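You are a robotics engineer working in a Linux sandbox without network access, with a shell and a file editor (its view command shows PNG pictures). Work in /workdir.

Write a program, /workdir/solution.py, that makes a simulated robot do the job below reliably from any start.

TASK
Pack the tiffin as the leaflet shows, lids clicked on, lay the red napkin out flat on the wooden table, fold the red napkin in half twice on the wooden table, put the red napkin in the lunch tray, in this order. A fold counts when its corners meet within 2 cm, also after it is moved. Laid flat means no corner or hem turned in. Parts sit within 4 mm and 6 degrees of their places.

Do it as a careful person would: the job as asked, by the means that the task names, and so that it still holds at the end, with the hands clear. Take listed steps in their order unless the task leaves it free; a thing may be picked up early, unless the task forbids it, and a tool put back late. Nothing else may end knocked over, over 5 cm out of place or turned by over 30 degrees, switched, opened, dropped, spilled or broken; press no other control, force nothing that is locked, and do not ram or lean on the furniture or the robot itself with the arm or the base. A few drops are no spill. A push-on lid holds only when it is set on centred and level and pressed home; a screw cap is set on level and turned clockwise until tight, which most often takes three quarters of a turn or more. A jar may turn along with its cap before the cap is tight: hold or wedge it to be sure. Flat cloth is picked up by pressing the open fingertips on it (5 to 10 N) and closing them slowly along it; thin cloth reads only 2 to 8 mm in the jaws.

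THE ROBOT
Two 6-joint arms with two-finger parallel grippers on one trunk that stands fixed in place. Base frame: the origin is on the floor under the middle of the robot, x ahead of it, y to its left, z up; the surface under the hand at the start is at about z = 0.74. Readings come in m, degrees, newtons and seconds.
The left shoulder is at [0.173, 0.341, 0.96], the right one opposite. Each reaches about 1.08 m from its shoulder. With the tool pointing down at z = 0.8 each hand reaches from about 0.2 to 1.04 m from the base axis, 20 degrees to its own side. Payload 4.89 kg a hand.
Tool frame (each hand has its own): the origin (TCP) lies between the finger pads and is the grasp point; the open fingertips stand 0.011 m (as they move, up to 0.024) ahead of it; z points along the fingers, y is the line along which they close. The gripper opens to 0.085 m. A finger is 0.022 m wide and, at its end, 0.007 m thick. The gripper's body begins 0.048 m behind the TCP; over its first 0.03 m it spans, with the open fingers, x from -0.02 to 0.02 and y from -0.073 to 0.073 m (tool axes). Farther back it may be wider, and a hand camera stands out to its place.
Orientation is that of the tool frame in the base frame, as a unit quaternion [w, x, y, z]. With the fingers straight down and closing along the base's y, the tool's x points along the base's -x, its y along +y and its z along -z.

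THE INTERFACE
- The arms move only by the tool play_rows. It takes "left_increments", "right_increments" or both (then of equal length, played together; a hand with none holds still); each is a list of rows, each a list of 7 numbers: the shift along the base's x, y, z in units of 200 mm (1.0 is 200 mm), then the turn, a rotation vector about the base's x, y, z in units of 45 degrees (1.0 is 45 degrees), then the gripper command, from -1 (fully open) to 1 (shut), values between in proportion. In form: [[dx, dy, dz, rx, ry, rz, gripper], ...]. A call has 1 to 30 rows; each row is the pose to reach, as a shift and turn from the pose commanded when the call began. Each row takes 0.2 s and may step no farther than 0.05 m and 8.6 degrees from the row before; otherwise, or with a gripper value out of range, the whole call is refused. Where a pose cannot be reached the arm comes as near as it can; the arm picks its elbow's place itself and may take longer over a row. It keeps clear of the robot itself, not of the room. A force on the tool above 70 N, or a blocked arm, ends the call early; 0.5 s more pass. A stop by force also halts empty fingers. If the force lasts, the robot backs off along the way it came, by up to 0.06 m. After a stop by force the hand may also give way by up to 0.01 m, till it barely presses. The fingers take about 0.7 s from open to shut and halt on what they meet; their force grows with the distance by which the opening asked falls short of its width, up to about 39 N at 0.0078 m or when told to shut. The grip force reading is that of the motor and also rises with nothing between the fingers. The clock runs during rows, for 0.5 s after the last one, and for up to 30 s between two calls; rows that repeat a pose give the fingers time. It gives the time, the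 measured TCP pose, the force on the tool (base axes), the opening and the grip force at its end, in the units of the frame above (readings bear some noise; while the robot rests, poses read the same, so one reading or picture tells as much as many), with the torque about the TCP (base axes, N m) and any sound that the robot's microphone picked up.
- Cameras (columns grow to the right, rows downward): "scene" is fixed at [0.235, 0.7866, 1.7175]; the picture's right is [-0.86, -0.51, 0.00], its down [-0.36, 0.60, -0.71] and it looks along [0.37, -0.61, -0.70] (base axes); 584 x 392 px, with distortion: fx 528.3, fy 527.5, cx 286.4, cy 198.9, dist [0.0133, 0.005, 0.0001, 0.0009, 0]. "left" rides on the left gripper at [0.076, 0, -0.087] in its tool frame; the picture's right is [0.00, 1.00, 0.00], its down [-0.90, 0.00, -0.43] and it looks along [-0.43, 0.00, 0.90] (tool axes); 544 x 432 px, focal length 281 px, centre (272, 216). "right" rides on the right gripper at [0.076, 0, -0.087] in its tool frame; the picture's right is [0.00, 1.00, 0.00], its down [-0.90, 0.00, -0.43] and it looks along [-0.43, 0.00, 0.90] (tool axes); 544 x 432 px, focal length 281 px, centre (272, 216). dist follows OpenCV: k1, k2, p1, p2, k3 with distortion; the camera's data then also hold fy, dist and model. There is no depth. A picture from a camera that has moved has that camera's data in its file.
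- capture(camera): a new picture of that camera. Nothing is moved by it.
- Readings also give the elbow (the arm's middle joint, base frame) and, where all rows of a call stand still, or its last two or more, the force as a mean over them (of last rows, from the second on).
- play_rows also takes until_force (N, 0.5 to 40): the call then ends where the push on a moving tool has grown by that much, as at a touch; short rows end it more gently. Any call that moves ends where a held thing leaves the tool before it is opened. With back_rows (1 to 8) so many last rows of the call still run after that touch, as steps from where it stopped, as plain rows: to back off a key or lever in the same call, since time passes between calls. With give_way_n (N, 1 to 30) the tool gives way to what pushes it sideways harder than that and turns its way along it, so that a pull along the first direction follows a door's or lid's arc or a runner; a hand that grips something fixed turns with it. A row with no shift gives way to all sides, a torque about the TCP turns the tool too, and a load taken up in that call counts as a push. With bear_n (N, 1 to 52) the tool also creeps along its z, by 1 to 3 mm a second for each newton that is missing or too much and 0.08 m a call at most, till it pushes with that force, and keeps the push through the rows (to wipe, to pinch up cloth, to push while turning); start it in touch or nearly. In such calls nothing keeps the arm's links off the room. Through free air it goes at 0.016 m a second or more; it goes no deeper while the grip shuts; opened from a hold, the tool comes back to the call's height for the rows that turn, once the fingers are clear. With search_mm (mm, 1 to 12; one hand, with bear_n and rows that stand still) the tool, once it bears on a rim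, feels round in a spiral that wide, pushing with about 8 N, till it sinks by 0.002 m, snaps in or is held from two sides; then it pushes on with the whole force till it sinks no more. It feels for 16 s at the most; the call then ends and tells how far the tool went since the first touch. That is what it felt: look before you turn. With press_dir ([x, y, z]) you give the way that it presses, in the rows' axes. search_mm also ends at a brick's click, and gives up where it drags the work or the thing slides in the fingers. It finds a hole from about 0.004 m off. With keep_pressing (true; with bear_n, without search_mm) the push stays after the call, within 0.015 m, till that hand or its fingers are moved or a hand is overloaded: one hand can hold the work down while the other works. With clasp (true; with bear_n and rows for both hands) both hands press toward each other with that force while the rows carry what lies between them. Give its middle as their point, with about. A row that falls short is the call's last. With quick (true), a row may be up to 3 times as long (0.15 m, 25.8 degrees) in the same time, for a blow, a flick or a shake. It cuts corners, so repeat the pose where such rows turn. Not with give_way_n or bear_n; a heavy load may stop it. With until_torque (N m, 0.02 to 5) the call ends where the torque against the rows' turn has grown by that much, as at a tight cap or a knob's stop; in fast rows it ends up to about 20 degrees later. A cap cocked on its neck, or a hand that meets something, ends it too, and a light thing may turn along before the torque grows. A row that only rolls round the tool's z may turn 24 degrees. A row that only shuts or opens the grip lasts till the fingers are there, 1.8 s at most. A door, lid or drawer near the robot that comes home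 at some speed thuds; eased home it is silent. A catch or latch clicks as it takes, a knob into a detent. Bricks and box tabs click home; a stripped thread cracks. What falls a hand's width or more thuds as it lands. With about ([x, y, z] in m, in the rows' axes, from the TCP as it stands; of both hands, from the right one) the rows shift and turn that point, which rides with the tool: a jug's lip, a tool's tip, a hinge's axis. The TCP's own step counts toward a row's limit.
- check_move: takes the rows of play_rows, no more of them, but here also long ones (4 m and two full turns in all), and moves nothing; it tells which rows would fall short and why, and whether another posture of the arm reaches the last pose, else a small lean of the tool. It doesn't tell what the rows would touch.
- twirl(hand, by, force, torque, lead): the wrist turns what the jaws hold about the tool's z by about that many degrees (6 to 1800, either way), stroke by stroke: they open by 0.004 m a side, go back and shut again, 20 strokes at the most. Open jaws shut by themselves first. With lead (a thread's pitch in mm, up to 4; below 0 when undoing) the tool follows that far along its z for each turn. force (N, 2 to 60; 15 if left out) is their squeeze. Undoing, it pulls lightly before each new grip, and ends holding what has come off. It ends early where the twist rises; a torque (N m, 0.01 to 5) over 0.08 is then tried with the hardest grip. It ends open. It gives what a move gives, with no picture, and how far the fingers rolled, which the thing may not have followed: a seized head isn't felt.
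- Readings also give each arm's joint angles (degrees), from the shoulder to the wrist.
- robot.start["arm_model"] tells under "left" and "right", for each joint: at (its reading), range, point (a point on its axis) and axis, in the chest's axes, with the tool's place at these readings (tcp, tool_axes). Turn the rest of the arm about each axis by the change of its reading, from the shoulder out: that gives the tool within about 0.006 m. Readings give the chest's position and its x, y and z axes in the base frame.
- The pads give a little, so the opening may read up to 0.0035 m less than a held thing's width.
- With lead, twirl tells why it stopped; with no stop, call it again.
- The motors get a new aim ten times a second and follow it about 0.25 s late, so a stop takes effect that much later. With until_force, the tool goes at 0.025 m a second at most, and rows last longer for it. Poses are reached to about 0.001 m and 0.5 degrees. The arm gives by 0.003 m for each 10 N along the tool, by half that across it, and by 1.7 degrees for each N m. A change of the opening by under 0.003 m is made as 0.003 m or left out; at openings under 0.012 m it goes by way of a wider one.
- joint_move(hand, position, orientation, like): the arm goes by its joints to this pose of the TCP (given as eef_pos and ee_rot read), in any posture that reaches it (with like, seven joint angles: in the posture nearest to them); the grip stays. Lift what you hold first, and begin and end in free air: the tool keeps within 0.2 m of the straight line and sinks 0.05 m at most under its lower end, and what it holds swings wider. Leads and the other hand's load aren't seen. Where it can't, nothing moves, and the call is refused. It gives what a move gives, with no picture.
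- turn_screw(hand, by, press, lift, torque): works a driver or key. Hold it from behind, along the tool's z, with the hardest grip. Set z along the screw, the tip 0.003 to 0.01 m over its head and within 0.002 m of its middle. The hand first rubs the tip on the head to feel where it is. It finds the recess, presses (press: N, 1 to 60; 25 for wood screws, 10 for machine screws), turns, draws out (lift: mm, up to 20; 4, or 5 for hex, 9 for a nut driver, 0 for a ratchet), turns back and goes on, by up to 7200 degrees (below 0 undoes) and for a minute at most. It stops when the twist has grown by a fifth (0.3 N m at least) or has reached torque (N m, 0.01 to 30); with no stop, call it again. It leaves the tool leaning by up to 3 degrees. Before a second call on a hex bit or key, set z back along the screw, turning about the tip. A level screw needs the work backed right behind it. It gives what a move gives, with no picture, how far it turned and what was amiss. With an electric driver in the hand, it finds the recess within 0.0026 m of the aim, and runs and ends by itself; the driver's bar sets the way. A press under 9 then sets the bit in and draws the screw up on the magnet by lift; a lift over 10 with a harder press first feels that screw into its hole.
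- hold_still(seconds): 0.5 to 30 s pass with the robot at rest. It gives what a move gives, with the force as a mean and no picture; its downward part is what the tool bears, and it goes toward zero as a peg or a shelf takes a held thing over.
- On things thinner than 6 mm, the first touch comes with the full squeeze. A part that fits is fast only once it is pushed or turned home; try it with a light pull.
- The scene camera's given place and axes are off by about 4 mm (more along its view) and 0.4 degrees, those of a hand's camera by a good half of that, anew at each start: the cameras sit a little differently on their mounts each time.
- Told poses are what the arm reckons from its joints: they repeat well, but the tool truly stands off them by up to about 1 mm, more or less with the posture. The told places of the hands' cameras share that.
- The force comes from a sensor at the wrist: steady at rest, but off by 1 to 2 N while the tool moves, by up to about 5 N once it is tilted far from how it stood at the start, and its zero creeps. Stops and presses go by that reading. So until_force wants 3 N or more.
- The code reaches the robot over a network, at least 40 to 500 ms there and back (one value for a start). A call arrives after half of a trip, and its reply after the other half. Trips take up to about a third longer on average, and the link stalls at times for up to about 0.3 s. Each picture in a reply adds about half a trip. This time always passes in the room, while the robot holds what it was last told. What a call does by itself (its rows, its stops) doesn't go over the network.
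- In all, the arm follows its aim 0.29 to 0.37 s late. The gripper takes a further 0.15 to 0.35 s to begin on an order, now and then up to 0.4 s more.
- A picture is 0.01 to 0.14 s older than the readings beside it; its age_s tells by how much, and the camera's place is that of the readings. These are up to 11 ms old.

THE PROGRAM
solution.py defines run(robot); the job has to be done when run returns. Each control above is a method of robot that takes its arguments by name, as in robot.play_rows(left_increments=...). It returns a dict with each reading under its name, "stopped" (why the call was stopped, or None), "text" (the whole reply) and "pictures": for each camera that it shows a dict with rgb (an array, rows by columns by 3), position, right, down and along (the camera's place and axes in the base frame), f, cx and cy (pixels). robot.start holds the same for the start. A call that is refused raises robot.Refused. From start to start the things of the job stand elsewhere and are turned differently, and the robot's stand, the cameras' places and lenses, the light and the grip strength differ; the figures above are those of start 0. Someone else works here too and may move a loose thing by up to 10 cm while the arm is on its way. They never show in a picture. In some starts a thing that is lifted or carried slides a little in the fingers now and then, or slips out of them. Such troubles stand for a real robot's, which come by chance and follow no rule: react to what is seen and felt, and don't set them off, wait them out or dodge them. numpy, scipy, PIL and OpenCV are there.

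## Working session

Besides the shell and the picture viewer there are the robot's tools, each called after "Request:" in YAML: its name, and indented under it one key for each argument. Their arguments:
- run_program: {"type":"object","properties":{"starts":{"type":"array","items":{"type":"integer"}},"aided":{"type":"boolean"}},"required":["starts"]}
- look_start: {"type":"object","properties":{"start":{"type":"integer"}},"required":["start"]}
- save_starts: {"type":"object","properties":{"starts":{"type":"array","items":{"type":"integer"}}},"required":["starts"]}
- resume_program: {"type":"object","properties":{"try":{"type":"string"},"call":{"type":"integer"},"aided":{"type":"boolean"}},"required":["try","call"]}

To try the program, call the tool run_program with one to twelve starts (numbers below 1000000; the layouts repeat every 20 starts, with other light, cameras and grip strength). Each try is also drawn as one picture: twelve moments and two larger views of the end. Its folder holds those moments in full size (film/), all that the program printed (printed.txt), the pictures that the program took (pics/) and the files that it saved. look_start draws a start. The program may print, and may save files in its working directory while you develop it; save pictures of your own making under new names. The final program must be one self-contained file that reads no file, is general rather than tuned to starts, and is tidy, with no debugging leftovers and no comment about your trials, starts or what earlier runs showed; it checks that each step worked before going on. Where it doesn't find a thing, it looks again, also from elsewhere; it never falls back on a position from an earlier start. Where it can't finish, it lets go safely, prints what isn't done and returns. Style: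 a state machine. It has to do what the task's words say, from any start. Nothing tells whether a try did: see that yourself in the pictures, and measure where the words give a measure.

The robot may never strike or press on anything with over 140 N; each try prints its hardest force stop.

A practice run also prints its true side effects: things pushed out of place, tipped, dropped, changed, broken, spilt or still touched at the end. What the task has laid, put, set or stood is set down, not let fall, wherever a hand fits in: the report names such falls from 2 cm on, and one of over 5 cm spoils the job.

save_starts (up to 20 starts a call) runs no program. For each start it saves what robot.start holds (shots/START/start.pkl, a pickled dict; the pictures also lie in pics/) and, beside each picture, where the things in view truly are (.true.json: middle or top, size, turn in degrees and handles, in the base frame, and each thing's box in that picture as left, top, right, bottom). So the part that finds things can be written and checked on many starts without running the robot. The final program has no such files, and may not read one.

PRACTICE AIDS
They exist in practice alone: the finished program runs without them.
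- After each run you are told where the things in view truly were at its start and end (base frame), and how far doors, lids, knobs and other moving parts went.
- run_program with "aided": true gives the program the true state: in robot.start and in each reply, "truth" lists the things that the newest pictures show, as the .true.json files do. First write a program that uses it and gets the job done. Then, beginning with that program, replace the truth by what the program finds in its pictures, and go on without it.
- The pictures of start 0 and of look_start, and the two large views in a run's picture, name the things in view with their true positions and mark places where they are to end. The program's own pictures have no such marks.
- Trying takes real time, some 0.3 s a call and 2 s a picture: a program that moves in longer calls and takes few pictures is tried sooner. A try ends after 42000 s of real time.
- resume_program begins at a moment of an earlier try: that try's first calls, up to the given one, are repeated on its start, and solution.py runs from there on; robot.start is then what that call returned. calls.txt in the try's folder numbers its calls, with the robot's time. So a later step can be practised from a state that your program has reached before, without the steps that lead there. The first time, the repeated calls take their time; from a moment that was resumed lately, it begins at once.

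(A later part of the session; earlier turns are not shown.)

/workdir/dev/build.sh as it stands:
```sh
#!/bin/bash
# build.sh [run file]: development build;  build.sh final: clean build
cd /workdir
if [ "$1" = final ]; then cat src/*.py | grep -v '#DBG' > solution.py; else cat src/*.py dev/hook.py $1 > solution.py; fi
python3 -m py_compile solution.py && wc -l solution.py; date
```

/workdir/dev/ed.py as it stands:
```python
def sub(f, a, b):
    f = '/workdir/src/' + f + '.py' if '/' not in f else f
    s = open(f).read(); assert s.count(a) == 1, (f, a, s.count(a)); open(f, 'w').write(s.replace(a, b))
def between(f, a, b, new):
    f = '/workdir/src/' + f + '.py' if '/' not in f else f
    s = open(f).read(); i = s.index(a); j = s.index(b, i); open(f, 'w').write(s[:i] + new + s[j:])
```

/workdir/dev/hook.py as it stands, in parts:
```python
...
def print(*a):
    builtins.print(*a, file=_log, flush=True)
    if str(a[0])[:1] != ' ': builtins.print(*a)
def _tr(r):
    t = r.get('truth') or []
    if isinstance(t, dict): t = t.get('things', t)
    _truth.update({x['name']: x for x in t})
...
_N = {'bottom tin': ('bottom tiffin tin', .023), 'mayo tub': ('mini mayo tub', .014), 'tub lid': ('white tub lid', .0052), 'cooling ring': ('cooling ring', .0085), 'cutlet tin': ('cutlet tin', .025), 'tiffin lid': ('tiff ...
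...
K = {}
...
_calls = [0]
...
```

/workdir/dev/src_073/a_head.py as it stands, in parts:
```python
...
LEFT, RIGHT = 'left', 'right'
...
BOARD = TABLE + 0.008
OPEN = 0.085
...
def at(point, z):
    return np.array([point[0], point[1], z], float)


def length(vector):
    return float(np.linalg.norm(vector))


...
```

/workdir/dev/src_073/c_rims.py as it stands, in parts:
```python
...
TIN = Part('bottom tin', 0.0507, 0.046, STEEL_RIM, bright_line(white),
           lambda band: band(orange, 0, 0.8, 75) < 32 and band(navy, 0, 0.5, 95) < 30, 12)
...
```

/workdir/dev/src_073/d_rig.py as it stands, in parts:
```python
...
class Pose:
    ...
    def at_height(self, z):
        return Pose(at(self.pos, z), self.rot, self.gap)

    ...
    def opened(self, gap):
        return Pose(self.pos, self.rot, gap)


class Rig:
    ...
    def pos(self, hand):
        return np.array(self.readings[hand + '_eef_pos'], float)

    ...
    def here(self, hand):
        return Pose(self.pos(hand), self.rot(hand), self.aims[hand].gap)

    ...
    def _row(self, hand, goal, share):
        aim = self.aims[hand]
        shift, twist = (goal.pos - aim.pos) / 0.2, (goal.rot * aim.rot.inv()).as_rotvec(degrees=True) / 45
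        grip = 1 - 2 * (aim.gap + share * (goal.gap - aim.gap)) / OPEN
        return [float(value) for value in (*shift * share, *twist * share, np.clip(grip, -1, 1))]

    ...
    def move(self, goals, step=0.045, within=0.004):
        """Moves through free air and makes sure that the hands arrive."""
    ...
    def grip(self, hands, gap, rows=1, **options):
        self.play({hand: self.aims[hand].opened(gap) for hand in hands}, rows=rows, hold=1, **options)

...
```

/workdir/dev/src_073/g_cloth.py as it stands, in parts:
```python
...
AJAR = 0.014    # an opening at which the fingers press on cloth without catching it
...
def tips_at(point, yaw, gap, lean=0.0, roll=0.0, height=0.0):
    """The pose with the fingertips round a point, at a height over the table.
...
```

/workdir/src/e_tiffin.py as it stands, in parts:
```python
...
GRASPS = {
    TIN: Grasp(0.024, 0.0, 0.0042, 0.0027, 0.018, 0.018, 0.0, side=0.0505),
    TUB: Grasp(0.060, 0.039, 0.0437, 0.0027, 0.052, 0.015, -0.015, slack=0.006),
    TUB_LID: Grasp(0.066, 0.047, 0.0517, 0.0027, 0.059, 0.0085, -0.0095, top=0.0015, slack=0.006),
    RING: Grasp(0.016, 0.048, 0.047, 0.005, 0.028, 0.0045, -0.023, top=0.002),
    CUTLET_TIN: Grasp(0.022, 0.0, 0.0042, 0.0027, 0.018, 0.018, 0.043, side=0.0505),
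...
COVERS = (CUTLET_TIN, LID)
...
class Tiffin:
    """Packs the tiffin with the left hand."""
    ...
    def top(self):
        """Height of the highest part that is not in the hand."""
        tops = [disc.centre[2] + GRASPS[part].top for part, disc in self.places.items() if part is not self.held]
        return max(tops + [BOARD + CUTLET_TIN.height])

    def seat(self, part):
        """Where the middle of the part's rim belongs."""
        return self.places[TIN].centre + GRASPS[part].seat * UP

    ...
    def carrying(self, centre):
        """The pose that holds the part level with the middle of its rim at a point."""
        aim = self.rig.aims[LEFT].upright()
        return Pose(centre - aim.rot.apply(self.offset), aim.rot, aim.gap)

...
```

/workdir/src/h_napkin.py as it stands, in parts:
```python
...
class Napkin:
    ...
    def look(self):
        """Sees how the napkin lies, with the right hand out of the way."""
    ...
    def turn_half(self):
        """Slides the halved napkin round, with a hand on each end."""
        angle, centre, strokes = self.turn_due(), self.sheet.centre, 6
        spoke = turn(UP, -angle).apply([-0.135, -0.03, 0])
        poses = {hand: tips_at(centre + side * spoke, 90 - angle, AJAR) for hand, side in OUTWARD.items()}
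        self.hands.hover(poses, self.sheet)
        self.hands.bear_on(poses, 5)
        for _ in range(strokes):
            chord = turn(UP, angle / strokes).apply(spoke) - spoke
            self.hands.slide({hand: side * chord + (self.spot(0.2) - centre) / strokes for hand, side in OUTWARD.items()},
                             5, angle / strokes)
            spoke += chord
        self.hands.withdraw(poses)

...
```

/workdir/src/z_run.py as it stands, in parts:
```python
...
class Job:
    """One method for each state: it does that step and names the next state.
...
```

```bash
cd /workdir/dev; python3 - <<'EOF'
from ed import *
sub('h_napkin', "tips_at(centre + side * spoke, 90 - angle, AJAR) for", "tips_at(centre + side * spoke, 90 - angle, AJAR, -10 * side) for")
sub('h_napkin', '''"""Slides the halved napkin round, with a hand on each end."""''', '''"""Slides the halved napkin round, with a hand on each end. The wrists lean so that the arms pass each other."""''')
EOF
cat > drop.py <<'EOF'

import random
RND = random.SystemRandom()
_drops = collections.Counter()
_carry = Tiffin.carry
def carry(self, point):
    part, rig = self.held, self.rig
    pose = self.carrying(at(point, self.top() + part.height + 0.01))
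    far = length((pose.pos - rig.pos(LEFT))[:2])
    if far > 0.05 and _drops[part] < K['drops'].get(part.name, 0) and length((point - self.seat(TIN))[:2]) < 0.11 and (part not in COVERS or RND.random() < 0.6):
        _drops[part] += 1
        rig.move({LEFT: rig.aims[LEFT].at_height(pose.pos[2])}, 0.02)
        n = int(np.ceil(far / 0.02)); k = RND.randint(max(0, n - 5), max(0, n - 2)); gap = GRASPS[part].release
        rows = [rig._row(LEFT, pose, (i + 1) / n) for i in range(n)]
        for r in rows[k:]: r[6] = 1 - 2 * gap / OPEN
        rig.readings = rig.robot.play_rows(left_increments=rows + [rows[-1]] * 3); rig.aims[LEFT] = rig.here(LEFT).opened(gap)
        rig.grip([LEFT], GRASPS[part].squeeze)
        _truth.pop(_N[part.name][0], None); rig.look(LEFT); _tr(rig.robot.capture(camera='scene')); t = _truth.get(_N[part.name][0])
        print(' DROP', part.name, f'{k}/{n}', t and ((np.array(t['centre']) - at(self.seat(TIN), BOARD)) * 1000).round(), t and t['tilt'], 'call', _calls[0])
    _carry(self, point)
Tiffin.carry = carry
def setup(i):
    names = [p.name for p in Job.PACKING_ORDER]
    first = RND.choice([0, 0, 0, 1, 1, 2, 3])
    K.update(peek=0, limit=dict(FIND_TRAY=0), drops={n: 3 if j == first else 2 for j, n in enumerate(names) if j >= first})
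EOF
cd ..; dev/build.sh dev/drop.py
```

```text
1808 solution.py
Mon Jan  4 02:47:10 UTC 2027
```

Request:
run_program:
  starts: [0,1,2,4,6,7,9,11,14,17,18,19]
  aided: true

```text
start 0: the program ran to its end; ended at 726 s after 413 calls; force stops 0; side effects: none; picture: runs/076_start0/film.png
truly, at the start (base frame, m): bottom tiffin tin middle [0.676, 0.269, 0.771], turned -90.0 degrees; mini mayo tub middle [0.575, 0.343, 0.762], turned 104.0 degrees; cooling ring middle [0.681, 0.401, 0.758], turned -90.0 degrees; cutlet tin middle [0.814, 0.269, 0.773], turned -90.0 degrees; white tub lid middle [0.556, 0.26, 0.755], turned -48.0 degrees; tiffin lid middle [0.814, 0.399, 0.765], turned -90.0 degrees; red napkin middle [0.734, 0.007, 0.754], its own corners [[0.901, 0.091, 0.741], [0.894, -0.089, 0.744], [0.569, -0.078, 0.741], [0.573, 0.087, 0.742]], 40% lying open; wooden table top [0.892, 0.005, 0.74], turned -90.0 degrees; lunch tray top [0.665, -0.324, 0.744], turned -89.0 degrees; lunch tray middle [0.665, -0.324, 0.749], turned -89.0 degrees
truly, at the end (base frame, m): bottom tiffin tin middle [0.676, 0.269, 0.771], turned -90.0 degrees; mini mayo tub middle [0.677, 0.268, 0.766], turned 87.0 degrees; cooling ring middle [0.681, 0.401, 0.758], turned -90.0 degrees; cutlet tin middle [0.814, 0.269, 0.773], turned -90.0 degrees; white tub lid middle [0.598, 0.343, 0.755], turned -124.0 degrees; tiffin lid middle [0.814, 0.399, 0.765], turned -90.0 degrees; red napkin middle [0.734, 0.007, 0.754], its own corners [[0.901, 0.091, 0.741], [0.894, -0.089, 0.744], [0.569, -0.078, 0.741], [0.573, 0.087, 0.742]], 40% lying open; lunch tray top [0.665, -0.324, 0.744], turned -89.0 degrees; tiffin board middle [0.706, 0.333, 0.744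], turned -90.0 degrees; lunch tray middle [0.665, -0.324, 0.749], turned -89.0 degrees; tiffin leaflet middle [1.081, 0.125, 0.873], turned -90.0 degrees
While putting a part in the tiffin: the mayo tub slipped out of the fingers
While putting a part in the tiffin: the tub lid slipped out of the fingers
While putting a part in the tiffin: the tub lid slipped out of the fingers
While putting a part in the tiffin: the tub lid is not between the fingers
While putting a part in the tiffin: the tub lid is not between the fingers
While putting a part in the tiffin: the tub lid is not to be seen
While putting a part in the tiffin: the tub lid does not go into its place
While putting a part in the tiffin: the tub lid is not to be seen
While putting a part in the tiffin: the tub lid is not to be seen
While putting a part in the tiffin: the tub lid does not go into its place
While putting a part in the tiffin: the tub lid is not to be seen
While putting a part in the tiffin: the tub lid is not to be seen
Not done: pack the tiffin, lay the napkin out flat, fold it once, fold it twice, put it in the tray

start 1: the program ran to its end; ended at 1279 s after 478 calls; force stops 0; side effects: none; picture: runs/076_start1/film.png
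truly, at the start (base frame, m): bottom tiffin tin middle [0.576, 0.119, 0.771], turned -90.0 degrees; mini mayo tub middle [0.446, 0.218, 0.762], turned -34.0 degrees; cooling ring middle [0.581, 0.251, 0.758], turned -90.0 degrees; cutlet tin middle [0.714, 0.119, 0.773], turned -90.0 degrees; white tub lid middle [0.471, 0.113, 0.755], turned 20.0 degrees; tiffin lid middle [0.714, 0.249, 0.765], turned -90.0 degrees; red napkin middle [0.634, -0.143, 0.754], its own corners [[0.801, -0.059, 0.741], [0.794, -0.238, 0.744], [0.469, -0.228, 0.741], [0.473, -0.063, 0.742]], 40% lying open; wooden table top [0.793, -0.145, 0.74], turned -90.0 degrees; lunch tray top [0.591, -0.473, 0.744], turned -90.0 degrees; tiffin board middle [0.606, 0.183, 0.744], turned -90.0 degrees; lunch tray middle [0.591, -0.473, 0.749], turned -90.0 degrees; tiffin leaflet middle [0.981, -0.025, 0.873], turned -90.0 degrees
truly, at the end (base frame, m): bottom tiffin tin middle [0.577, 0.119, 0.771], turned -90.0 degrees; mini mayo tub middle [0.577, 0.117, 0.766], turned 98.0 degrees; cooling ring middle [0.581, 0.251, 0.758], turned -90.0 degrees; cutlet tin middle [0.714, 0.119, 0.773], turned -90.0 degrees; white tub lid middle [0.542, 0.115, 0.778], turned 95.0 degrees; tiffin lid middle [0.714, 0.249, 0.765], turned -90.0 degrees; red napkin middle [0.634, -0.143, 0.754], its own corners [[0.801, -0.059, 0.741], [0.794, -0.238, 0.744], [0.469, -0.228, 0.741], [0.473, -0.063, 0.742]], 40% lying open; wooden table top [0.793, -0.145, 0.74], turned -90.0 degrees; lunch tray top [0.591, -0.473, 0.744], turned -90.0 degrees; tiffin board middle [0.606, 0.183, 0.744], turned -90.0 degrees; lunch tray middle [0.591, -0.473, 0.749], turned -90.0 degrees; tiffin leaflet middle [0.981, -0.025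, 0.873], turned -90.0 degrees
While putting a part in the tiffin: the mayo tub slipped out of the fingers
While putting a part in the tiffin: the mayo tub is not between the fingers
While putting a part in the tiffin: the tub lid slipped out of the fingers
While putting a part in the tiffin: the tub lid slipped out of the fingers
While putting a part in the tiffin: the tub lid is not to be seen
While putting a part in the tiffin: the tub lid is not to be seen
While putting a part in the tiffin: the tub lid is not between the fingers
While putting a part in the tiffin: the tub lid is not to be seen
While putting a part in the tiffin: the tub lid is not to be seen
While putting a part in the tiffin: the tub lid is not between the fingers
While putting a part in the tiffin: the tub lid is not to be seen
While putting a part in the tiffin: the tub lid is not to be seen
While putting a part in the tiffin: the tub lid is not to be seen
While putting a part in the tiffin: the tub lid is not to be seen
Not done: pack the tiffin, lay the napkin out flat, fold it once, fold it twice, put it in the tray

start 2: the program ran to its end; ended at 699 s after 403 calls; force stops 0; side effects: none; picture: runs/076_start2/film.png
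truly, at the start (base frame, m): bottom tiffin tin middle [0.626, 0.169, 0.771], turned -90.0 degrees; mini mayo tub middle [0.539, 0.349, 0.762], turned -172.0 degrees; cooling ring middle [0.631, 0.301, 0.758], turned -90.0 degrees; cutlet tin middle [0.764, 0.169, 0.773], turned -90.0 degrees; white tub lid middle [0.492, 0.264, 0.755], turned -20.0 degrees; tiffin lid middle [0.764, 0.299, 0.765], turned -90.0 degrees; red napkin middle [0.684, -0.093, 0.754], its own corners [[0.851, -0.009, 0.741], [0.844, -0.188, 0.744], [0.519, -0.178, 0.741], [0.523, -0.013, 0.742]], 40% lying open; lunch tray top [0.641, -0.423, 0.744], turned -90.0 degrees; tiffin board middle [0.656, 0.233, 0.744], turned -90.0 degrees; lunch tray middle [0.641, -0.423, 0.749], turned -90.0 degrees
truly, at the end (base frame, m): bottom tiffin tin middle [0.626, 0.169, 0.771], turned -90.0 degrees; mini mayo tub middle [0.626, 0.168, 0.766], turned -152.0 degrees; cooling ring middle [0.631, 0.301, 0.758], turned -90.0 degrees; cutlet tin middle [0.764, 0.169, 0.773], turned -90.0 degrees; white tub lid middle [0.547, 0.242, 0.755], turned 124.0 degrees; tiffin lid middle [0.764, 0.299, 0.765], turned -90.0 degrees; red napkin middle [0.684, -0.093, 0.754], its own corners [[0.851, -0.009, 0.741], [0.844, -0.188, 0.744], [0.519, -0.178, 0.741], [0.523, -0.013, 0.742]], 40% lying open; lunch tray top [0.641, -0.423, 0.744], turned -90.0 degrees; tiffin board middle [0.656, 0.233, 0.744], turned -90.0 degrees; lunch tray middle [0.641, -0.423, 0.749], turned -90.0 degrees; tiffin leaflet middle [1.031, 0.025, 0.873], turned -90.0 degrees
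While putting a part in the tiffin: the mayo tub slipped out of the fingers
While putting a part in the tiffin: the tub lid slipped out of the fingers
While putting a part in the tiffin: the tub lid slipped out of the fingers
While putting a part in the tiffin: the tub lid is not between the fingers
While putting a part in the tiffin: the tub lid is not between the fingers
While putting a part in the tiffin: the tub lid does not go into its place
While putting a part in the tiffin: the tub lid does not go into its place
While putting a part in the tiffin: the tub lid is not to be seen
While putting a part in the tiffin: the tub lid does not go into its place
While putting a part in the tiffin: the tub lid does not go into its place
While putting a part in the tiffin: the tub lid is not to be seen
While putting a part in the tiffin: the tub lid does not go into its place
Not done: pack the tiffin, lay the napkin out flat, fold it once, fold it twice, put it in the tray

start 4: the program ran to its end; ended at 1286 s after 540 calls; force stops 0; side effects: none; picture: runs/076_start4/film.png
truly, at the start (base frame, m): bottom tiffin tin middle [0.724, 0.168, 0.771], turned -91.0 degrees; mini mayo tub middle [0.609, 0.326, 0.762], turned 130.0 degrees; cooling ring middle [0.732, 0.3, 0.758], turned -91.0 degrees; cutlet tin middle [0.862, 0.166, 0.773], turned -91.0 degrees; white tub lid middle [0.597, 0.097, 0.751], turned -172.0 degrees; tiffin lid middle [0.864, 0.296, 0.765], turned -91.0 degrees; red napkin middle [0.784, -0.093, 0.754], its own corners [[0.951, -0.009, 0.741], [0.944, -0.189, 0.744], [0.619, -0.178, 0.741], [0.623, -0.013, 0.742]], 40% lying open; wooden table top [0.942, -0.095, 0.74], turned -90.0 degrees; lunch tray top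 [0.741, -0.423, 0.744], turned -90.0 degrees; tiffin board middle [0.755, 0.232, 0.744], turned -91.0 degrees
truly, at the end (base frame, m): bottom tiffin tin middle [0.722, 0.166, 0.771], turned -91.0 degrees; cutlet tin middle [0.723, 0.166, 0.812], turned -78.0 degrees; tiffin lid middle [0.749, 0.292, 0.768], turned 50.0 degrees; red napkin middle [0.784, -0.093, 0.754], its own corners [[0.951, -0.009, 0.741], [0.944, -0.189, 0.744], [0.619, -0.178, 0.741], [0.623, -0.013, 0.742]], 40% lying open; lunch tray top [0.741, -0.423, 0.744], turned -90.0 degrees; tiffin board middle [0.755, 0.232, 0.744], turned -91.0 degrees; lunch tray middle [0.741, -0.423, 0.749], turned -90.0 degrees; tiffin leaflet middle [1.131, 0.025, 0.873], turned -90.0 degrees
While putting a part in the tiffin: the cooling ring has slipped
While putting a part in the tiffin: the cutlet tin slipped out of the fingers
While putting a part in the tiffin: the cutlet tin slipped out of the fingers
While putting a part in the tiffin: the cutlet tin is not between the fingers
While putting a part in the tiffin: the cutlet tin has slipped
While putting a part in the tiffin: the cutlet tin is not between the fingers
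While putting a part in the tiffin: the tiffin lid slipped out of the fingers
While putting a part in the tiffin: the tiffin lid is not to be seen
While putting a part in the tiffin: the tiffin lid is not to be seen
While putting a part in the tiffin: the tiffin lid is not to be seen
While putting a part in the tiffin: the tiffin lid is not to be seen
While putting a part in the tiffin: the tiffin lid is not to be seen
While putting a part in the tiffin: the tiffin lid is not to be seen
While putting a part in the tiffin: the tiffin lid is not to be seen
While putting a part in the tiffin: the tiffin lid is not to be seen
While putting a part in the tiffin: the tiffin lid is not to be seen
While putting a part in the tiffin: a hand cannot get to where it should
While putting a part in the tiffin: the tiffin lid is not to be seen
Not done: pack the tiffin, lay the napkin out flat, fold it once, fold it twice, put it in the tray

start 6: the program ran to its end; ended at 663 s after 416 calls; force stops 0; side effects: none; picture: runs/076_start6/film.png
truly, at the start (base frame, m): bottom tiffin tin middle [0.626, 0.219, 0.771], turned -90.0 degrees; mini mayo tub middle [0.507, 0.302, 0.762], turned -4.0 degrees; cooling ring middle [0.631, 0.351, 0.758], turned -90.0 degrees; cutlet tin middle [0.764, 0.219, 0.773], turned -90.0 degrees; white tub lid middle [0.507, 0.149, 0.752], turned -59.0 degrees; tiffin lid middle [0.764, 0.349, 0.765], turned -90.0 degrees; red napkin middle [0.684, -0.043, 0.754], its own corners [[0.851, 0.041, 0.741], [0.844, -0.139, 0.744], [0.519, -0.128, 0.741], [0.523, 0.037, 0.742]], 40% lying open; wooden table top [0.842, -0.045, 0.74], turned -90.0 degrees; lunch tray top [0.641, -0.373, 0.744], turned -90.0 degrees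; tiffin board middle [0.656, 0.283, 0.744], turned -90.0 degrees; lunch tray middle [0.641, -0.373, 0.749], turned -90.0 degrees; tiffin leaflet middle [1.031, 0.075, 0.873], turned -90.0 degrees
truly, at the end (base frame, m): bottom tiffin tin middle [0.633, 0.217, 0.771], turned -90.0 degrees; mini mayo tub middle [0.632, 0.217, 0.766], turned 124.0 degrees; cooling ring middle [0.632, 0.351, 0.758], turned -90.0 degrees; cutlet tin middle [0.765, 0.219, 0.773], turned -90.0 degrees; white tub lid middle [0.632, 0.218, 0.779], turned -84.0 degrees; tiffin lid middle [0.765, 0.349, 0.765], turned -90.0 degrees; red napkin middle [0.684, -0.043, 0.754], its own corners [[0.851, 0.041, 0.741], [0.844, -0.139, 0.744], [0.519, -0.128, 0.741], [0.523, 0.037, 0.742]], 40% lying open; wooden table top [0.842, -0.045, 0.74], turned -90.0 degrees; lunch tray top [0.641, -0.373, 0.744], turned -90.0 degrees; tiffin board middle [0.657, 0.283, 0.744], turned -90.0 degrees; lunch tray middle [0.641, -0.373, 0.749], turned -90.0 degrees; tiffin leaflet middle [1.031, 0.075, 0.873], turned -90.0 degrees
While putting a part in the tiffin: the mayo tub slipped out of the fingers
While putting a part in the tiffin: the mayo tub slipped out of the fingers
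While putting a part in the tiffin: the tub lid slipped out of the fingers
While putting a part in the tiffin: the tub lid slipped out of the fingers
Not done: pack the tiffin, lay the napkin out flat, fold it once, fold it twice, put it in the tray

start 7: the program ran to its end; ended at 619 s after 391 calls; force stops 0; side effects: none; picture: runs/076_start7/film.png
truly, at the start (base frame, m): bottom tiffin tin middle [0.623, 0.177, 0.771], turned -90.0 degrees; mini mayo tub middle [0.519, 0.22, 0.762], turned -166.0 degrees; cooling ring middle [0.628, 0.309, 0.758], turned -90.0 degrees; cutlet tin middle [0.761, 0.177, 0.773], turned -90.0 degrees; white tub lid middle [0.524, 0.099, 0.751], turned 71.0 degrees; tiffin lid middle [0.761, 0.307, 0.765], turned -90.0 degrees; red napkin middle [0.684, -0.093, 0.754], its own corners [[0.851, -0.009, 0.741], [0.844, -0.188, 0.744], [0.519, -0.178, 0.741], [0.523, -0.013, 0.742]], 40% lying open; wooden table top [0.843, -0.095, 0.74], turned -90.0 degrees; lunch tray top [0.619, -0.427, 0.744], turned -92.0 degrees; tiffin board middle [0.653, 0.241, 0.744], turned -90.0 degrees; lunch tray middle [0.619, -0.427, 0.749], turned -92.0 degrees
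truly, at the end (base frame, m): bottom tiffin tin middle [0.623, 0.177, 0.771], turned -90.0 degrees; mini mayo tub middle [0.624, 0.178, 0.774], turned -103.0 degrees; cooling ring middle [0.628, 0.309, 0.758], turned -90.0 degrees; cutlet tin middle [0.761, 0.177, 0.773], turned -90.0 degrees; white tub lid middle [0.524, 0.099, 0.751], turned 71.0 degrees; tiffin lid middle [0.761, 0.307, 0.765], turned -90.0 degrees; red napkin middle [0.684, -0.093, 0.754], its own corners [[0.851, -0.009, 0.741], [0.844, -0.188, 0.744], [0.519, -0.178, 0.741], [0.523, -0.013, 0.742]], 40% lying open; wooden table top [0.843, -0.095, 0.74], turned -90.0 degrees; lunch tray top [0.619, -0.427, 0.744], turned -92.0 degrees; lunch tray middle [0.619, -0.427, 0.749], turned -92.0 degrees
While putting a part in the tiffin: the mayo tub slipped out of the fingers
While putting a part in the tiffin: the mayo tub slipped out of the fingers
While putting a part in the tiffin: the mayo tub is not to be seen
While putting a part in the tiffin: the mayo tub is not to be seen
While putting a part in the tiffin: the mayo tub is not to be seen
While putting a part in the tiffin: the mayo tub is not to be seen
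While putting a part in the tiffin: the mayo tub is not to be seen
While putting a part in the tiffin: the mayo tub is not to be seen
While putting a part in the tiffin: the mayo tub is not to be seen
While putting a part in the tiffin: the mayo tub is not to be seen
While putting a part in the tiffin: the mayo tub is not to be seen
While putting a part in the tiffin: the mayo tub is not to be seen
Not done: pack the tiffin, lay the napkin out flat, fold it once, fold it twice, put it in the tray

start 9: the program ran to its end; ended at 842 s after 474 calls; force stops 0; side effects: none; picture: runs/076_start9/film.png
truly, at the start (base frame, m): bottom tiffin tin middle [0.526, 0.319, 0.771], turned -90.0 degrees; mini mayo tub middle [0.425, 0.401, 0.762], turned -75.0 degrees; cooling ring middle [0.531, 0.451, 0.758], turned -90.0 degrees; cutlet tin middle [0.664, 0.319, 0.773], turned -90.0 degrees; white tub lid middle [0.389, 0.257, 0.751], turned -57.0 degrees; tiffin lid middle [0.664, 0.449, 0.765], turned -90.0 degrees; red napkin middle [0.584, 0.057, 0.754], its own corners [[0.751, 0.141, 0.741], [0.744, -0.039, 0.744], [0.419, -0.028, 0.741], [0.423, 0.137, 0.742]], 40% lying open; wooden table top [0.742, 0.055, 0.74], turned -90.0 degrees; lunch tray top [0.541, -0.273, 0.744], turned -90.0 degrees; tiffin board middle [0.556, 0.383, 0.744], turned -90.0 degrees; lunch tray middle [0.541, -0.273, 0.749], turned -90.0 degrees; tiffin leaflet middle [0.931, 0.175, 0.873], turned -90.0 degrees
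truly, at the end (base frame, m): bottom tiffin tin middle [0.526, 0.319, 0.771], turned -90.0 degrees; cooling ring middle [0.53, 0.383, 0.788], turned -89.0 degrees; cutlet tin middle [0.664, 0.319, 0.773], turned -90.0 degrees; white tub lid middle [0.527, 0.319, 0.779], turned -58.0 degrees; tiffin lid middle [0.664, 0.449, 0.765], turned -90.0 degrees; red napkin middle [0.584, 0.057, 0.754], its own corners [[0.751, 0.141, 0.741], [0.744, -0.039, 0.744], [0.419, -0.028, 0.741], [0.423, 0.137, 0.742]], 40% lying open; wooden table top [0.742, 0.055, 0.74], turned -90.0 degrees; lunch tray top [0.541, -0.273, 0.744], turned -90.0 degrees; tiffin board middle [0.556, 0.383, 0.744], turned -90.0 degrees; lunch tray middle [0.541, -0.273, 0.749], turned -90.0 degrees; tiffin leaflet middle [0.931, 0.175, 0.873], turned -90.0 degrees
While putting a part in the tiffin: the cooling ring has slipped
While putting a part in the tiffin: the cooling ring is not to be seen
While putting a part in the tiffin: the cooling ring is not to be seen
While putting a part in the tiffin: the cooling ring is not to be seen
While putting a part in the tiffin: the cooling ring is not to be seen
While putting a part in the tiffin: the cooling ring is not to be seen
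While putting a part in the tiffin: the cooling ring is not to be seen
While putting a part in the tiffin: the cooling ring is not to be seen
While putting a part in the tiffin: the cooling ring is not to be seen
While putting a part in the tiffin: the cooling ring is not to be seen
While putting a part in the tiffin: the cooling ring is not to be seen
While putting a part in the tiffin: the cooling ring is not to be seen
Not done: pack the tiffin, lay the napkin out flat, fold it once, fold it twice, put it in the tray

start 11: the program ran to its end; ended at 613 s after 364 calls; force stops 0; side effects: none; picture: runs/076_start11/film.png
truly, at the start (base frame, m): bottom tiffin tin middle [0.577, 0.217, 0.771], turned -87.0 degrees; mini mayo tub middle [0.472, 0.372, 0.762], turned -89.0 degrees; cooling ring middle [0.575, 0.349, 0.758], turned -87.0 degrees; cutlet tin middle [0.715, 0.224, 0.773], turned -87.0 degrees; white tub lid middle [0.438, 0.252, 0.754], turned 176.0 degrees; tiffin lid middle [0.708, 0.354, 0.765], turned -87.0 degrees; red napkin middle [0.634, -0.043, 0.754], its own corners [[0.801, 0.041, 0.741], [0.794, -0.138, 0.744], [0.469, -0.128, 0.741], [0.473, 0.037, 0.742]], 40% lying open; wooden table top [0.793, -0.045, 0.74], turned -90.0 degrees; lunch tray top [0.591, -0.373, 0.744], turned -90.0 degrees; tiffin board middle [0.604, 0.282, 0.744], turned -87.0 degrees; lunch tray middle [0.591, -0.373, 0.749], turned -90.0 degrees; tiffin leaflet middle [0.981, 0.075, 0.873], turned -90.0 degrees
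truly, at the end (base frame, m): bottom tiffin tin middle [0.584, 0.215, 0.771], turned -87.0 degrees; mini mayo tub middle [0.584, 0.215, 0.766], turned -165.0 degrees; cooling ring middle [0.577, 0.348, 0.758], turned -87.0 degrees; cutlet tin middle [0.716, 0.224, 0.773], turned -87.0 degrees; white tub lid middle [0.585, 0.215, 0.779], turned 171.0 degrees; tiffin lid middle [0.709, 0.354, 0.765], turned -87.0 degrees; red napkin middle [0.634, -0.043, 0.754], its own corners [[0.801, 0.041, 0.741], [0.794, -0.138, 0.744], [0.469, -0.128, 0.741], [0.473, 0.037, 0.742]], 40% lying open; wooden table top [0.793, -0.045, 0.74], turned -90.0 degrees; lunch tray top [0.591, -0.373, 0.744], turned -90.0 degrees; tiffin board middle [0.605, 0.282, 0.744], turned -87.0 degrees; lunch tray middle [0.591, -0.373, 0.749], turned -90.0 degrees; tiffin leaflet middle [0.981, 0.075, 0.873], turned -90.0 degrees
While putting a part in the tiffin: the mayo tub slipped out of the fingers
While putting a part in the tiffin: the mayo tub slipped out of the fingers
While putting a part in the tiffin: the pictures of the mayo tub do not agree
While putting a part in the tiffin: the tub lid slipped out of the fingers
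While putting a part in the tiffin: the tub lid slipped out of the fingers
Not done: pack the tiffin, lay the napkin out flat, fold it once, fold it twice, put it in the tray

start 14: the program ran to its end; ended at 753 s after 415 calls; force stops 0; side effects: none; picture: runs/076_start14/film.png
truly, at the start (base frame, m): bottom tiffin tin middle [0.676, 0.269, 0.771], turned -90.0 degrees; mini mayo tub middle [0.549, 0.452, 0.762], turned -115.0 degrees; cooling ring middle [0.681, 0.401, 0.758], turned -90.0 degrees; cutlet tin middle [0.814, 0.269, 0.773], turned -90.0 degrees; white tub lid middle [0.582, 0.325, 0.755], turned 83.0 degrees; tiffin lid middle [0.814, 0.399, 0.765], turned -90.0 degrees; red napkin middle [0.734, 0.007, 0.754], its own corners [[0.901, 0.091, 0.741], [0.894, -0.089, 0.744], [0.569, -0.078, 0.741], [0.573, 0.087, 0.742]], 40% lying open; wooden table top [0.892, 0.005, 0.74], turned -90.0 degrees; lunch tray top [0.691, -0.323, 0.744], turned -90.0 degrees; tiffin board middle [0.706, 0.333, 0.744], turned -90.0 degrees; lunch tray middle [0.691, -0.323, 0.749], turned -90.0 degrees
truly, at the end (base frame, m): bottom tiffin tin middle [0.676, 0.269, 0.771], turned -90.0 degrees; mini mayo tub middle [0.635, 0.326, 0.77], turned -148.0 degrees; cooling ring middle [0.681, 0.401, 0.758], turned -90.0 degrees; cutlet tin middle [0.814, 0.269, 0.773], turned -90.0 degrees; white tub lid middle [0.582, 0.325, 0.755], turned 83.0 degrees; tiffin lid middle [0.814, 0.399, 0.765], turned -90.0 degrees; red napkin middle [0.734, 0.007, 0.754], its own corners [[0.901, 0.091, 0.741], [0.894, -0.089, 0.744], [0.569, -0.078, 0.741], [0.573, 0.087, 0.742]], 40% lying open; wooden table top [0.892, 0.005, 0.74], turned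 -90.0 degrees; lunch tray top [0.691, -0.323, 0.744], turned -90.0 degrees; tiffin board middle [0.706, 0.333, 0.744], turned -90.0 degrees; lunch tray middle [0.691, -0.323, 0.749], turned -90.0 degrees
While putting a part in the tiffin: the mayo tub slipped out of the fingers
While putting a part in the tiffin: the mayo tub is not to be seen
While putting a part in the tiffin: the mayo tub is not to be seen
While putting a part in the tiffin: the mayo tub is not to be seen
While putting a part in the tiffin: the mayo tub is not to be seen
While putting a part in the tiffin: the mayo tub is not to be seen
While putting a part in the tiffin: the mayo tub is not to be seen
While putting a part in the tiffin: the mayo tub is not to be seen
While putting a part in the tiffin: the mayo tub is not to be seen
While putting a part in the tiffin: the mayo tub is not to be seen
While putting a part in the tiffin: the mayo tub is not to be seen
While putting a part in the tiffin: the mayo tub is not to be seen
Not done: pack the tiffin, lay the napkin out flat, fold it once, fold it twice, put it in the tray

start 17: the program ran to its end; ended at 1079 s after 495 calls; force stops 0; side effects: none; picture: runs/076_start17/film.png
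truly, at the start (base frame, m): bottom tiffin tin middle [0.676, 0.269, 0.771], turned -90.0 degrees; mini mayo tub middle [0.56, 0.361, 0.762], turned -123.0 degrees; cooling ring middle [0.681, 0.401, 0.758], turned -90.0 degrees; cutlet tin middle [0.814, 0.269, 0.773], turned -90.0 degrees; white tub lid middle [0.566, 0.259, 0.755], turned -45.0 degrees; tiffin lid middle [0.814, 0.399, 0.765], turned -90.0 degrees; red napkin middle [0.734, 0.007, 0.754], its own corners [[0.901, 0.091, 0.741], [0.894, -0.089, 0.744], [0.569, -0.078, 0.741], [0.573, 0.087, 0.742]], 40% lying open; wooden table top [0.892, 0.005, 0.74], turned -90.0 degrees; lunch tray middle [0.691, -0.323, 0.749], turned -90.0 degrees; tiffin board middle [0.706, 0.333, 0.744], turned -90.0 degrees
truly, at the end (base frame, m): bottom tiffin tin middle [0.676, 0.269, 0.771], turned -90.0 degrees; cooling ring middle [0.683, 0.346, 0.784], turned -88.0 degrees; cutlet tin middle [0.814, 0.269, 0.773], turned -90.0 degrees; white tub lid middle [0.676, 0.269, 0.779], turned -45.0 degrees; tiffin lid middle [0.814, 0.399, 0.765], turned -90.0 degrees; red napkin middle [0.734, 0.007, 0.754], its own corners [[0.901, 0.091, 0.741], [0.894, -0.089, 0.744], [0.569, -0.078, 0.741], [0.573, 0.087, 0.742]], 40% lying open; lunch tray top [0.691, -0.323, 0.744], turned -90.0 degrees; tiffin board middle [0.706, 0.333, 0.744], turned -90.0 degrees; lunch tray middle [0.691, -0.323, 0.749], turned -90.0 degrees; tiffin leaflet middle [1.081, 0.125, 0.873], turned -90.0 degrees
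While putting a part in the tiffin: the cooling ring has slipped
While putting a part in the tiffin: the cooling ring is not to be seen
While putting a part in the tiffin: the cooling ring is not to be seen
While putting a part in the tiffin: the cooling ring is not to be seen
While putting a part in the tiffin: the cooling ring is not to be seen
While putting a part in the tiffin: the cooling ring is not to be seen
While putting a part in the tiffin: the cooling ring is not to be seen
While putting a part in the tiffin: the cooling ring is not to be seen
While putting a part in the tiffin: the cooling ring is not to be seen
While putting a part in the tiffin: the cooling ring is not to be seen
While putting a part in the tiffin: the cooling ring is not to be seen
While putting a part in the tiffin: the cooling ring is not to be seen
Not done: pack the tiffin, lay the napkin out flat, fold it once, fold it twice, put it in the tray

start 18: the program ran to its end; ended at 617 s after 327 calls; force stops 0; side effects: none; picture: runs/076_start18/film.png
truly, at the start (base frame, m): bottom tiffin tin middle [0.625, 0.214, 0.771], turned -91.0 degrees; mini mayo tub middle [0.501, 0.302, 0.762], turned 57.0 degrees; cooling ring middle [0.632, 0.346, 0.758], turned -91.0 degrees; cutlet tin middle [0.763, 0.212, 0.773], turned -91.0 degrees; white tub lid middle [0.488, 0.162, 0.752], turned -99.0 degrees; tiffin lid middle [0.765, 0.342, 0.765], turned -91.0 degrees; red napkin middle [0.684, -0.043, 0.754], its own corners [[0.851, 0.041, 0.741], [0.844, -0.139, 0.744], [0.519, -0.128, 0.741], [0.523, 0.037, 0.742]], 40% lying open; wooden table top [0.842, -0.045, 0.74], turned -90.0 degrees; lunch tray top [0.641, -0.373, 0.744], turned -90.0 degrees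; tiffin board middle [0.656, 0.277, 0.744], turned -91.0 degrees; lunch tray middle [0.641, -0.373, 0.749], turned -90.0 degrees
truly, at the end (base frame, m): bottom tiffin tin middle [0.625, 0.214, 0.771], turned -91.0 degrees; mini mayo tub middle [0.615, 0.185, 0.783], turned -25.0 degrees; cooling ring middle [0.632, 0.346, 0.758], turned -91.0 degrees; cutlet tin middle [0.763, 0.212, 0.773], turned -91.0 degrees; white tub lid middle [0.488, 0.162, 0.752], turned -99.0 degrees; tiffin lid middle [0.765, 0.342, 0.765], turned -91.0 degrees; red napkin middle [0.684, -0.043, 0.754], its own corners [[0.851, 0.041, 0.741], [0.844, -0.139, 0.744], [0.519, -0.128, 0.741], [0.523, 0.037, 0.742]], 40% lying open; wooden table top [0.842, -0.045, 0.74], turned -90.0 degrees; lunch tray top [0.641, -0.373, 0.744], turned -90.0 degrees; tiffin board middle [0.656, 0.277, 0.744], turned -91.0 degrees; lunch tray middle [0.641, -0.373, 0.749], turned -90.0 degrees
While putting a part in the tiffin: the mayo tub slipped out of the fingers
While putting a part in the tiffin: the pictures of the mayo tub do not agree
While putting a part in the tiffin: the mayo tub is not to be seen
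While putting a part in the tiffin: the mayo tub is not to be seen
While putting a part in the tiffin: the mayo tub is not to be seen
While putting a part in the tiffin: the mayo tub is not to be seen
While putting a part in the tiffin: the mayo tub is not to be seen
While putting a part in the tiffin: the pictures of the mayo tub do not agree
While putting a part in the tiffin: the mayo tub is not to be seen
While putting a part in the tiffin: the mayo tub is not to be seen
While putting a part in the tiffin: the pictures of the mayo tub do not agree
While putting a part in the tiffin: the pictures of the mayo tub do not agree
Not done: pack the tiffin, lay the napkin out flat, fold it once, fold it twice, put it in the tray

start 19: the program ran to its end; ended at 780 s after 311 calls; force stops 0; side effects: none; picture: runs/076_start19/film.png
truly, at the start (base frame, m): bottom tiffin tin middle [0.576, 0.169, 0.771], turned -90.0 degrees; mini mayo tub middle [0.449, 0.321, 0.762], turned 167.0 degrees; cooling ring middle [0.581, 0.301, 0.758], turned -90.0 degrees; cutlet tin middle [0.714, 0.169, 0.773], turned -90.0 degrees; white tub lid middle [0.444, 0.11, 0.752], turned -18.0 degrees; tiffin lid middle [0.714, 0.299, 0.765], turned -90.0 degrees; red napkin middle [0.634, -0.093, 0.754], its own corners [[0.801, -0.009, 0.741], [0.794, -0.188, 0.744], [0.469, -0.178, 0.741], [0.473, -0.013, 0.742]], 40% lying open; wooden table top [0.793, -0.095, 0.74], turned -90.0 degrees; lunch tray top [0.591, -0.423, 0.744], turned -90.0 degrees; tiffin board middle [0.606, 0.233, 0.744], turned -90.0 degrees; lunch tray middle [0.591, -0.423, 0.749], turned -90.0 degrees
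truly, at the end (base frame, m): bottom tiffin tin middle [0.576, 0.169, 0.771], turned -90.0 degrees; mini mayo tub middle [0.576, 0.169, 0.766], turned 168.0 degrees; cooling ring middle [0.581, 0.301, 0.758], turned -90.0 degrees; cutlet tin middle [0.714, 0.169, 0.773], turned -90.0 degrees; white tub lid middle [0.543, 0.182, 0.786], turned 148.0 degrees; tiffin lid middle [0.714, 0.299, 0.765], turned -90.0 degrees; red napkin middle [0.634, -0.093, 0.754], its own corners [[0.801, -0.009, 0.741], [0.794, -0.188, 0.744], [0.469, -0.178, 0.741], [0.473, -0.013, 0.742]], 40% lying open; wooden table top [0.793, -0.095, 0.74], turned -90.0 degrees; lunch tray top [0.591, -0.423, 0.744], turned -90.0 degrees; tiffin board middle [0.606, 0.233, 0.744], turned -90.0 degrees; lunch tray middle [0.591, -0.423, 0.749], turned -90.0 degrees; tiffin leaflet middle [0.981, 0.025, 0.873], turned -90.0 degrees
While putting a part in the tiffin: the mayo tub slipped out of the fingers
While putting a part in the tiffin: the tub lid slipped out of the fingers
While putting a part in the tiffin: the tub lid slipped out of the fingers
While putting a part in the tiffin: the pictures of the tub lid do not agree
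While putting a part in the tiffin: the tub lid is not to be seen
While putting a part in the tiffin: the pictures of the tub lid do not agree
While putting a part in the tiffin: the pictures of the tub lid do not agree
While putting a part in the tiffin: the tub lid is not to be seen
While putting a part in the tiffin: the tub lid is not between the fingers
While putting a part in the tiffin: the pictures of the tub lid do not agree
While putting a part in the tiffin: the tub lid is not to be seen
While putting a part in the tiffin: the pictures of the tub lid do not agree
While putting a part in the tiffin: the pictures of the tub lid do not agree
Not done: pack the tiffin, lay the napkin out flat, fold it once, fold it twice, put it in the tray
```

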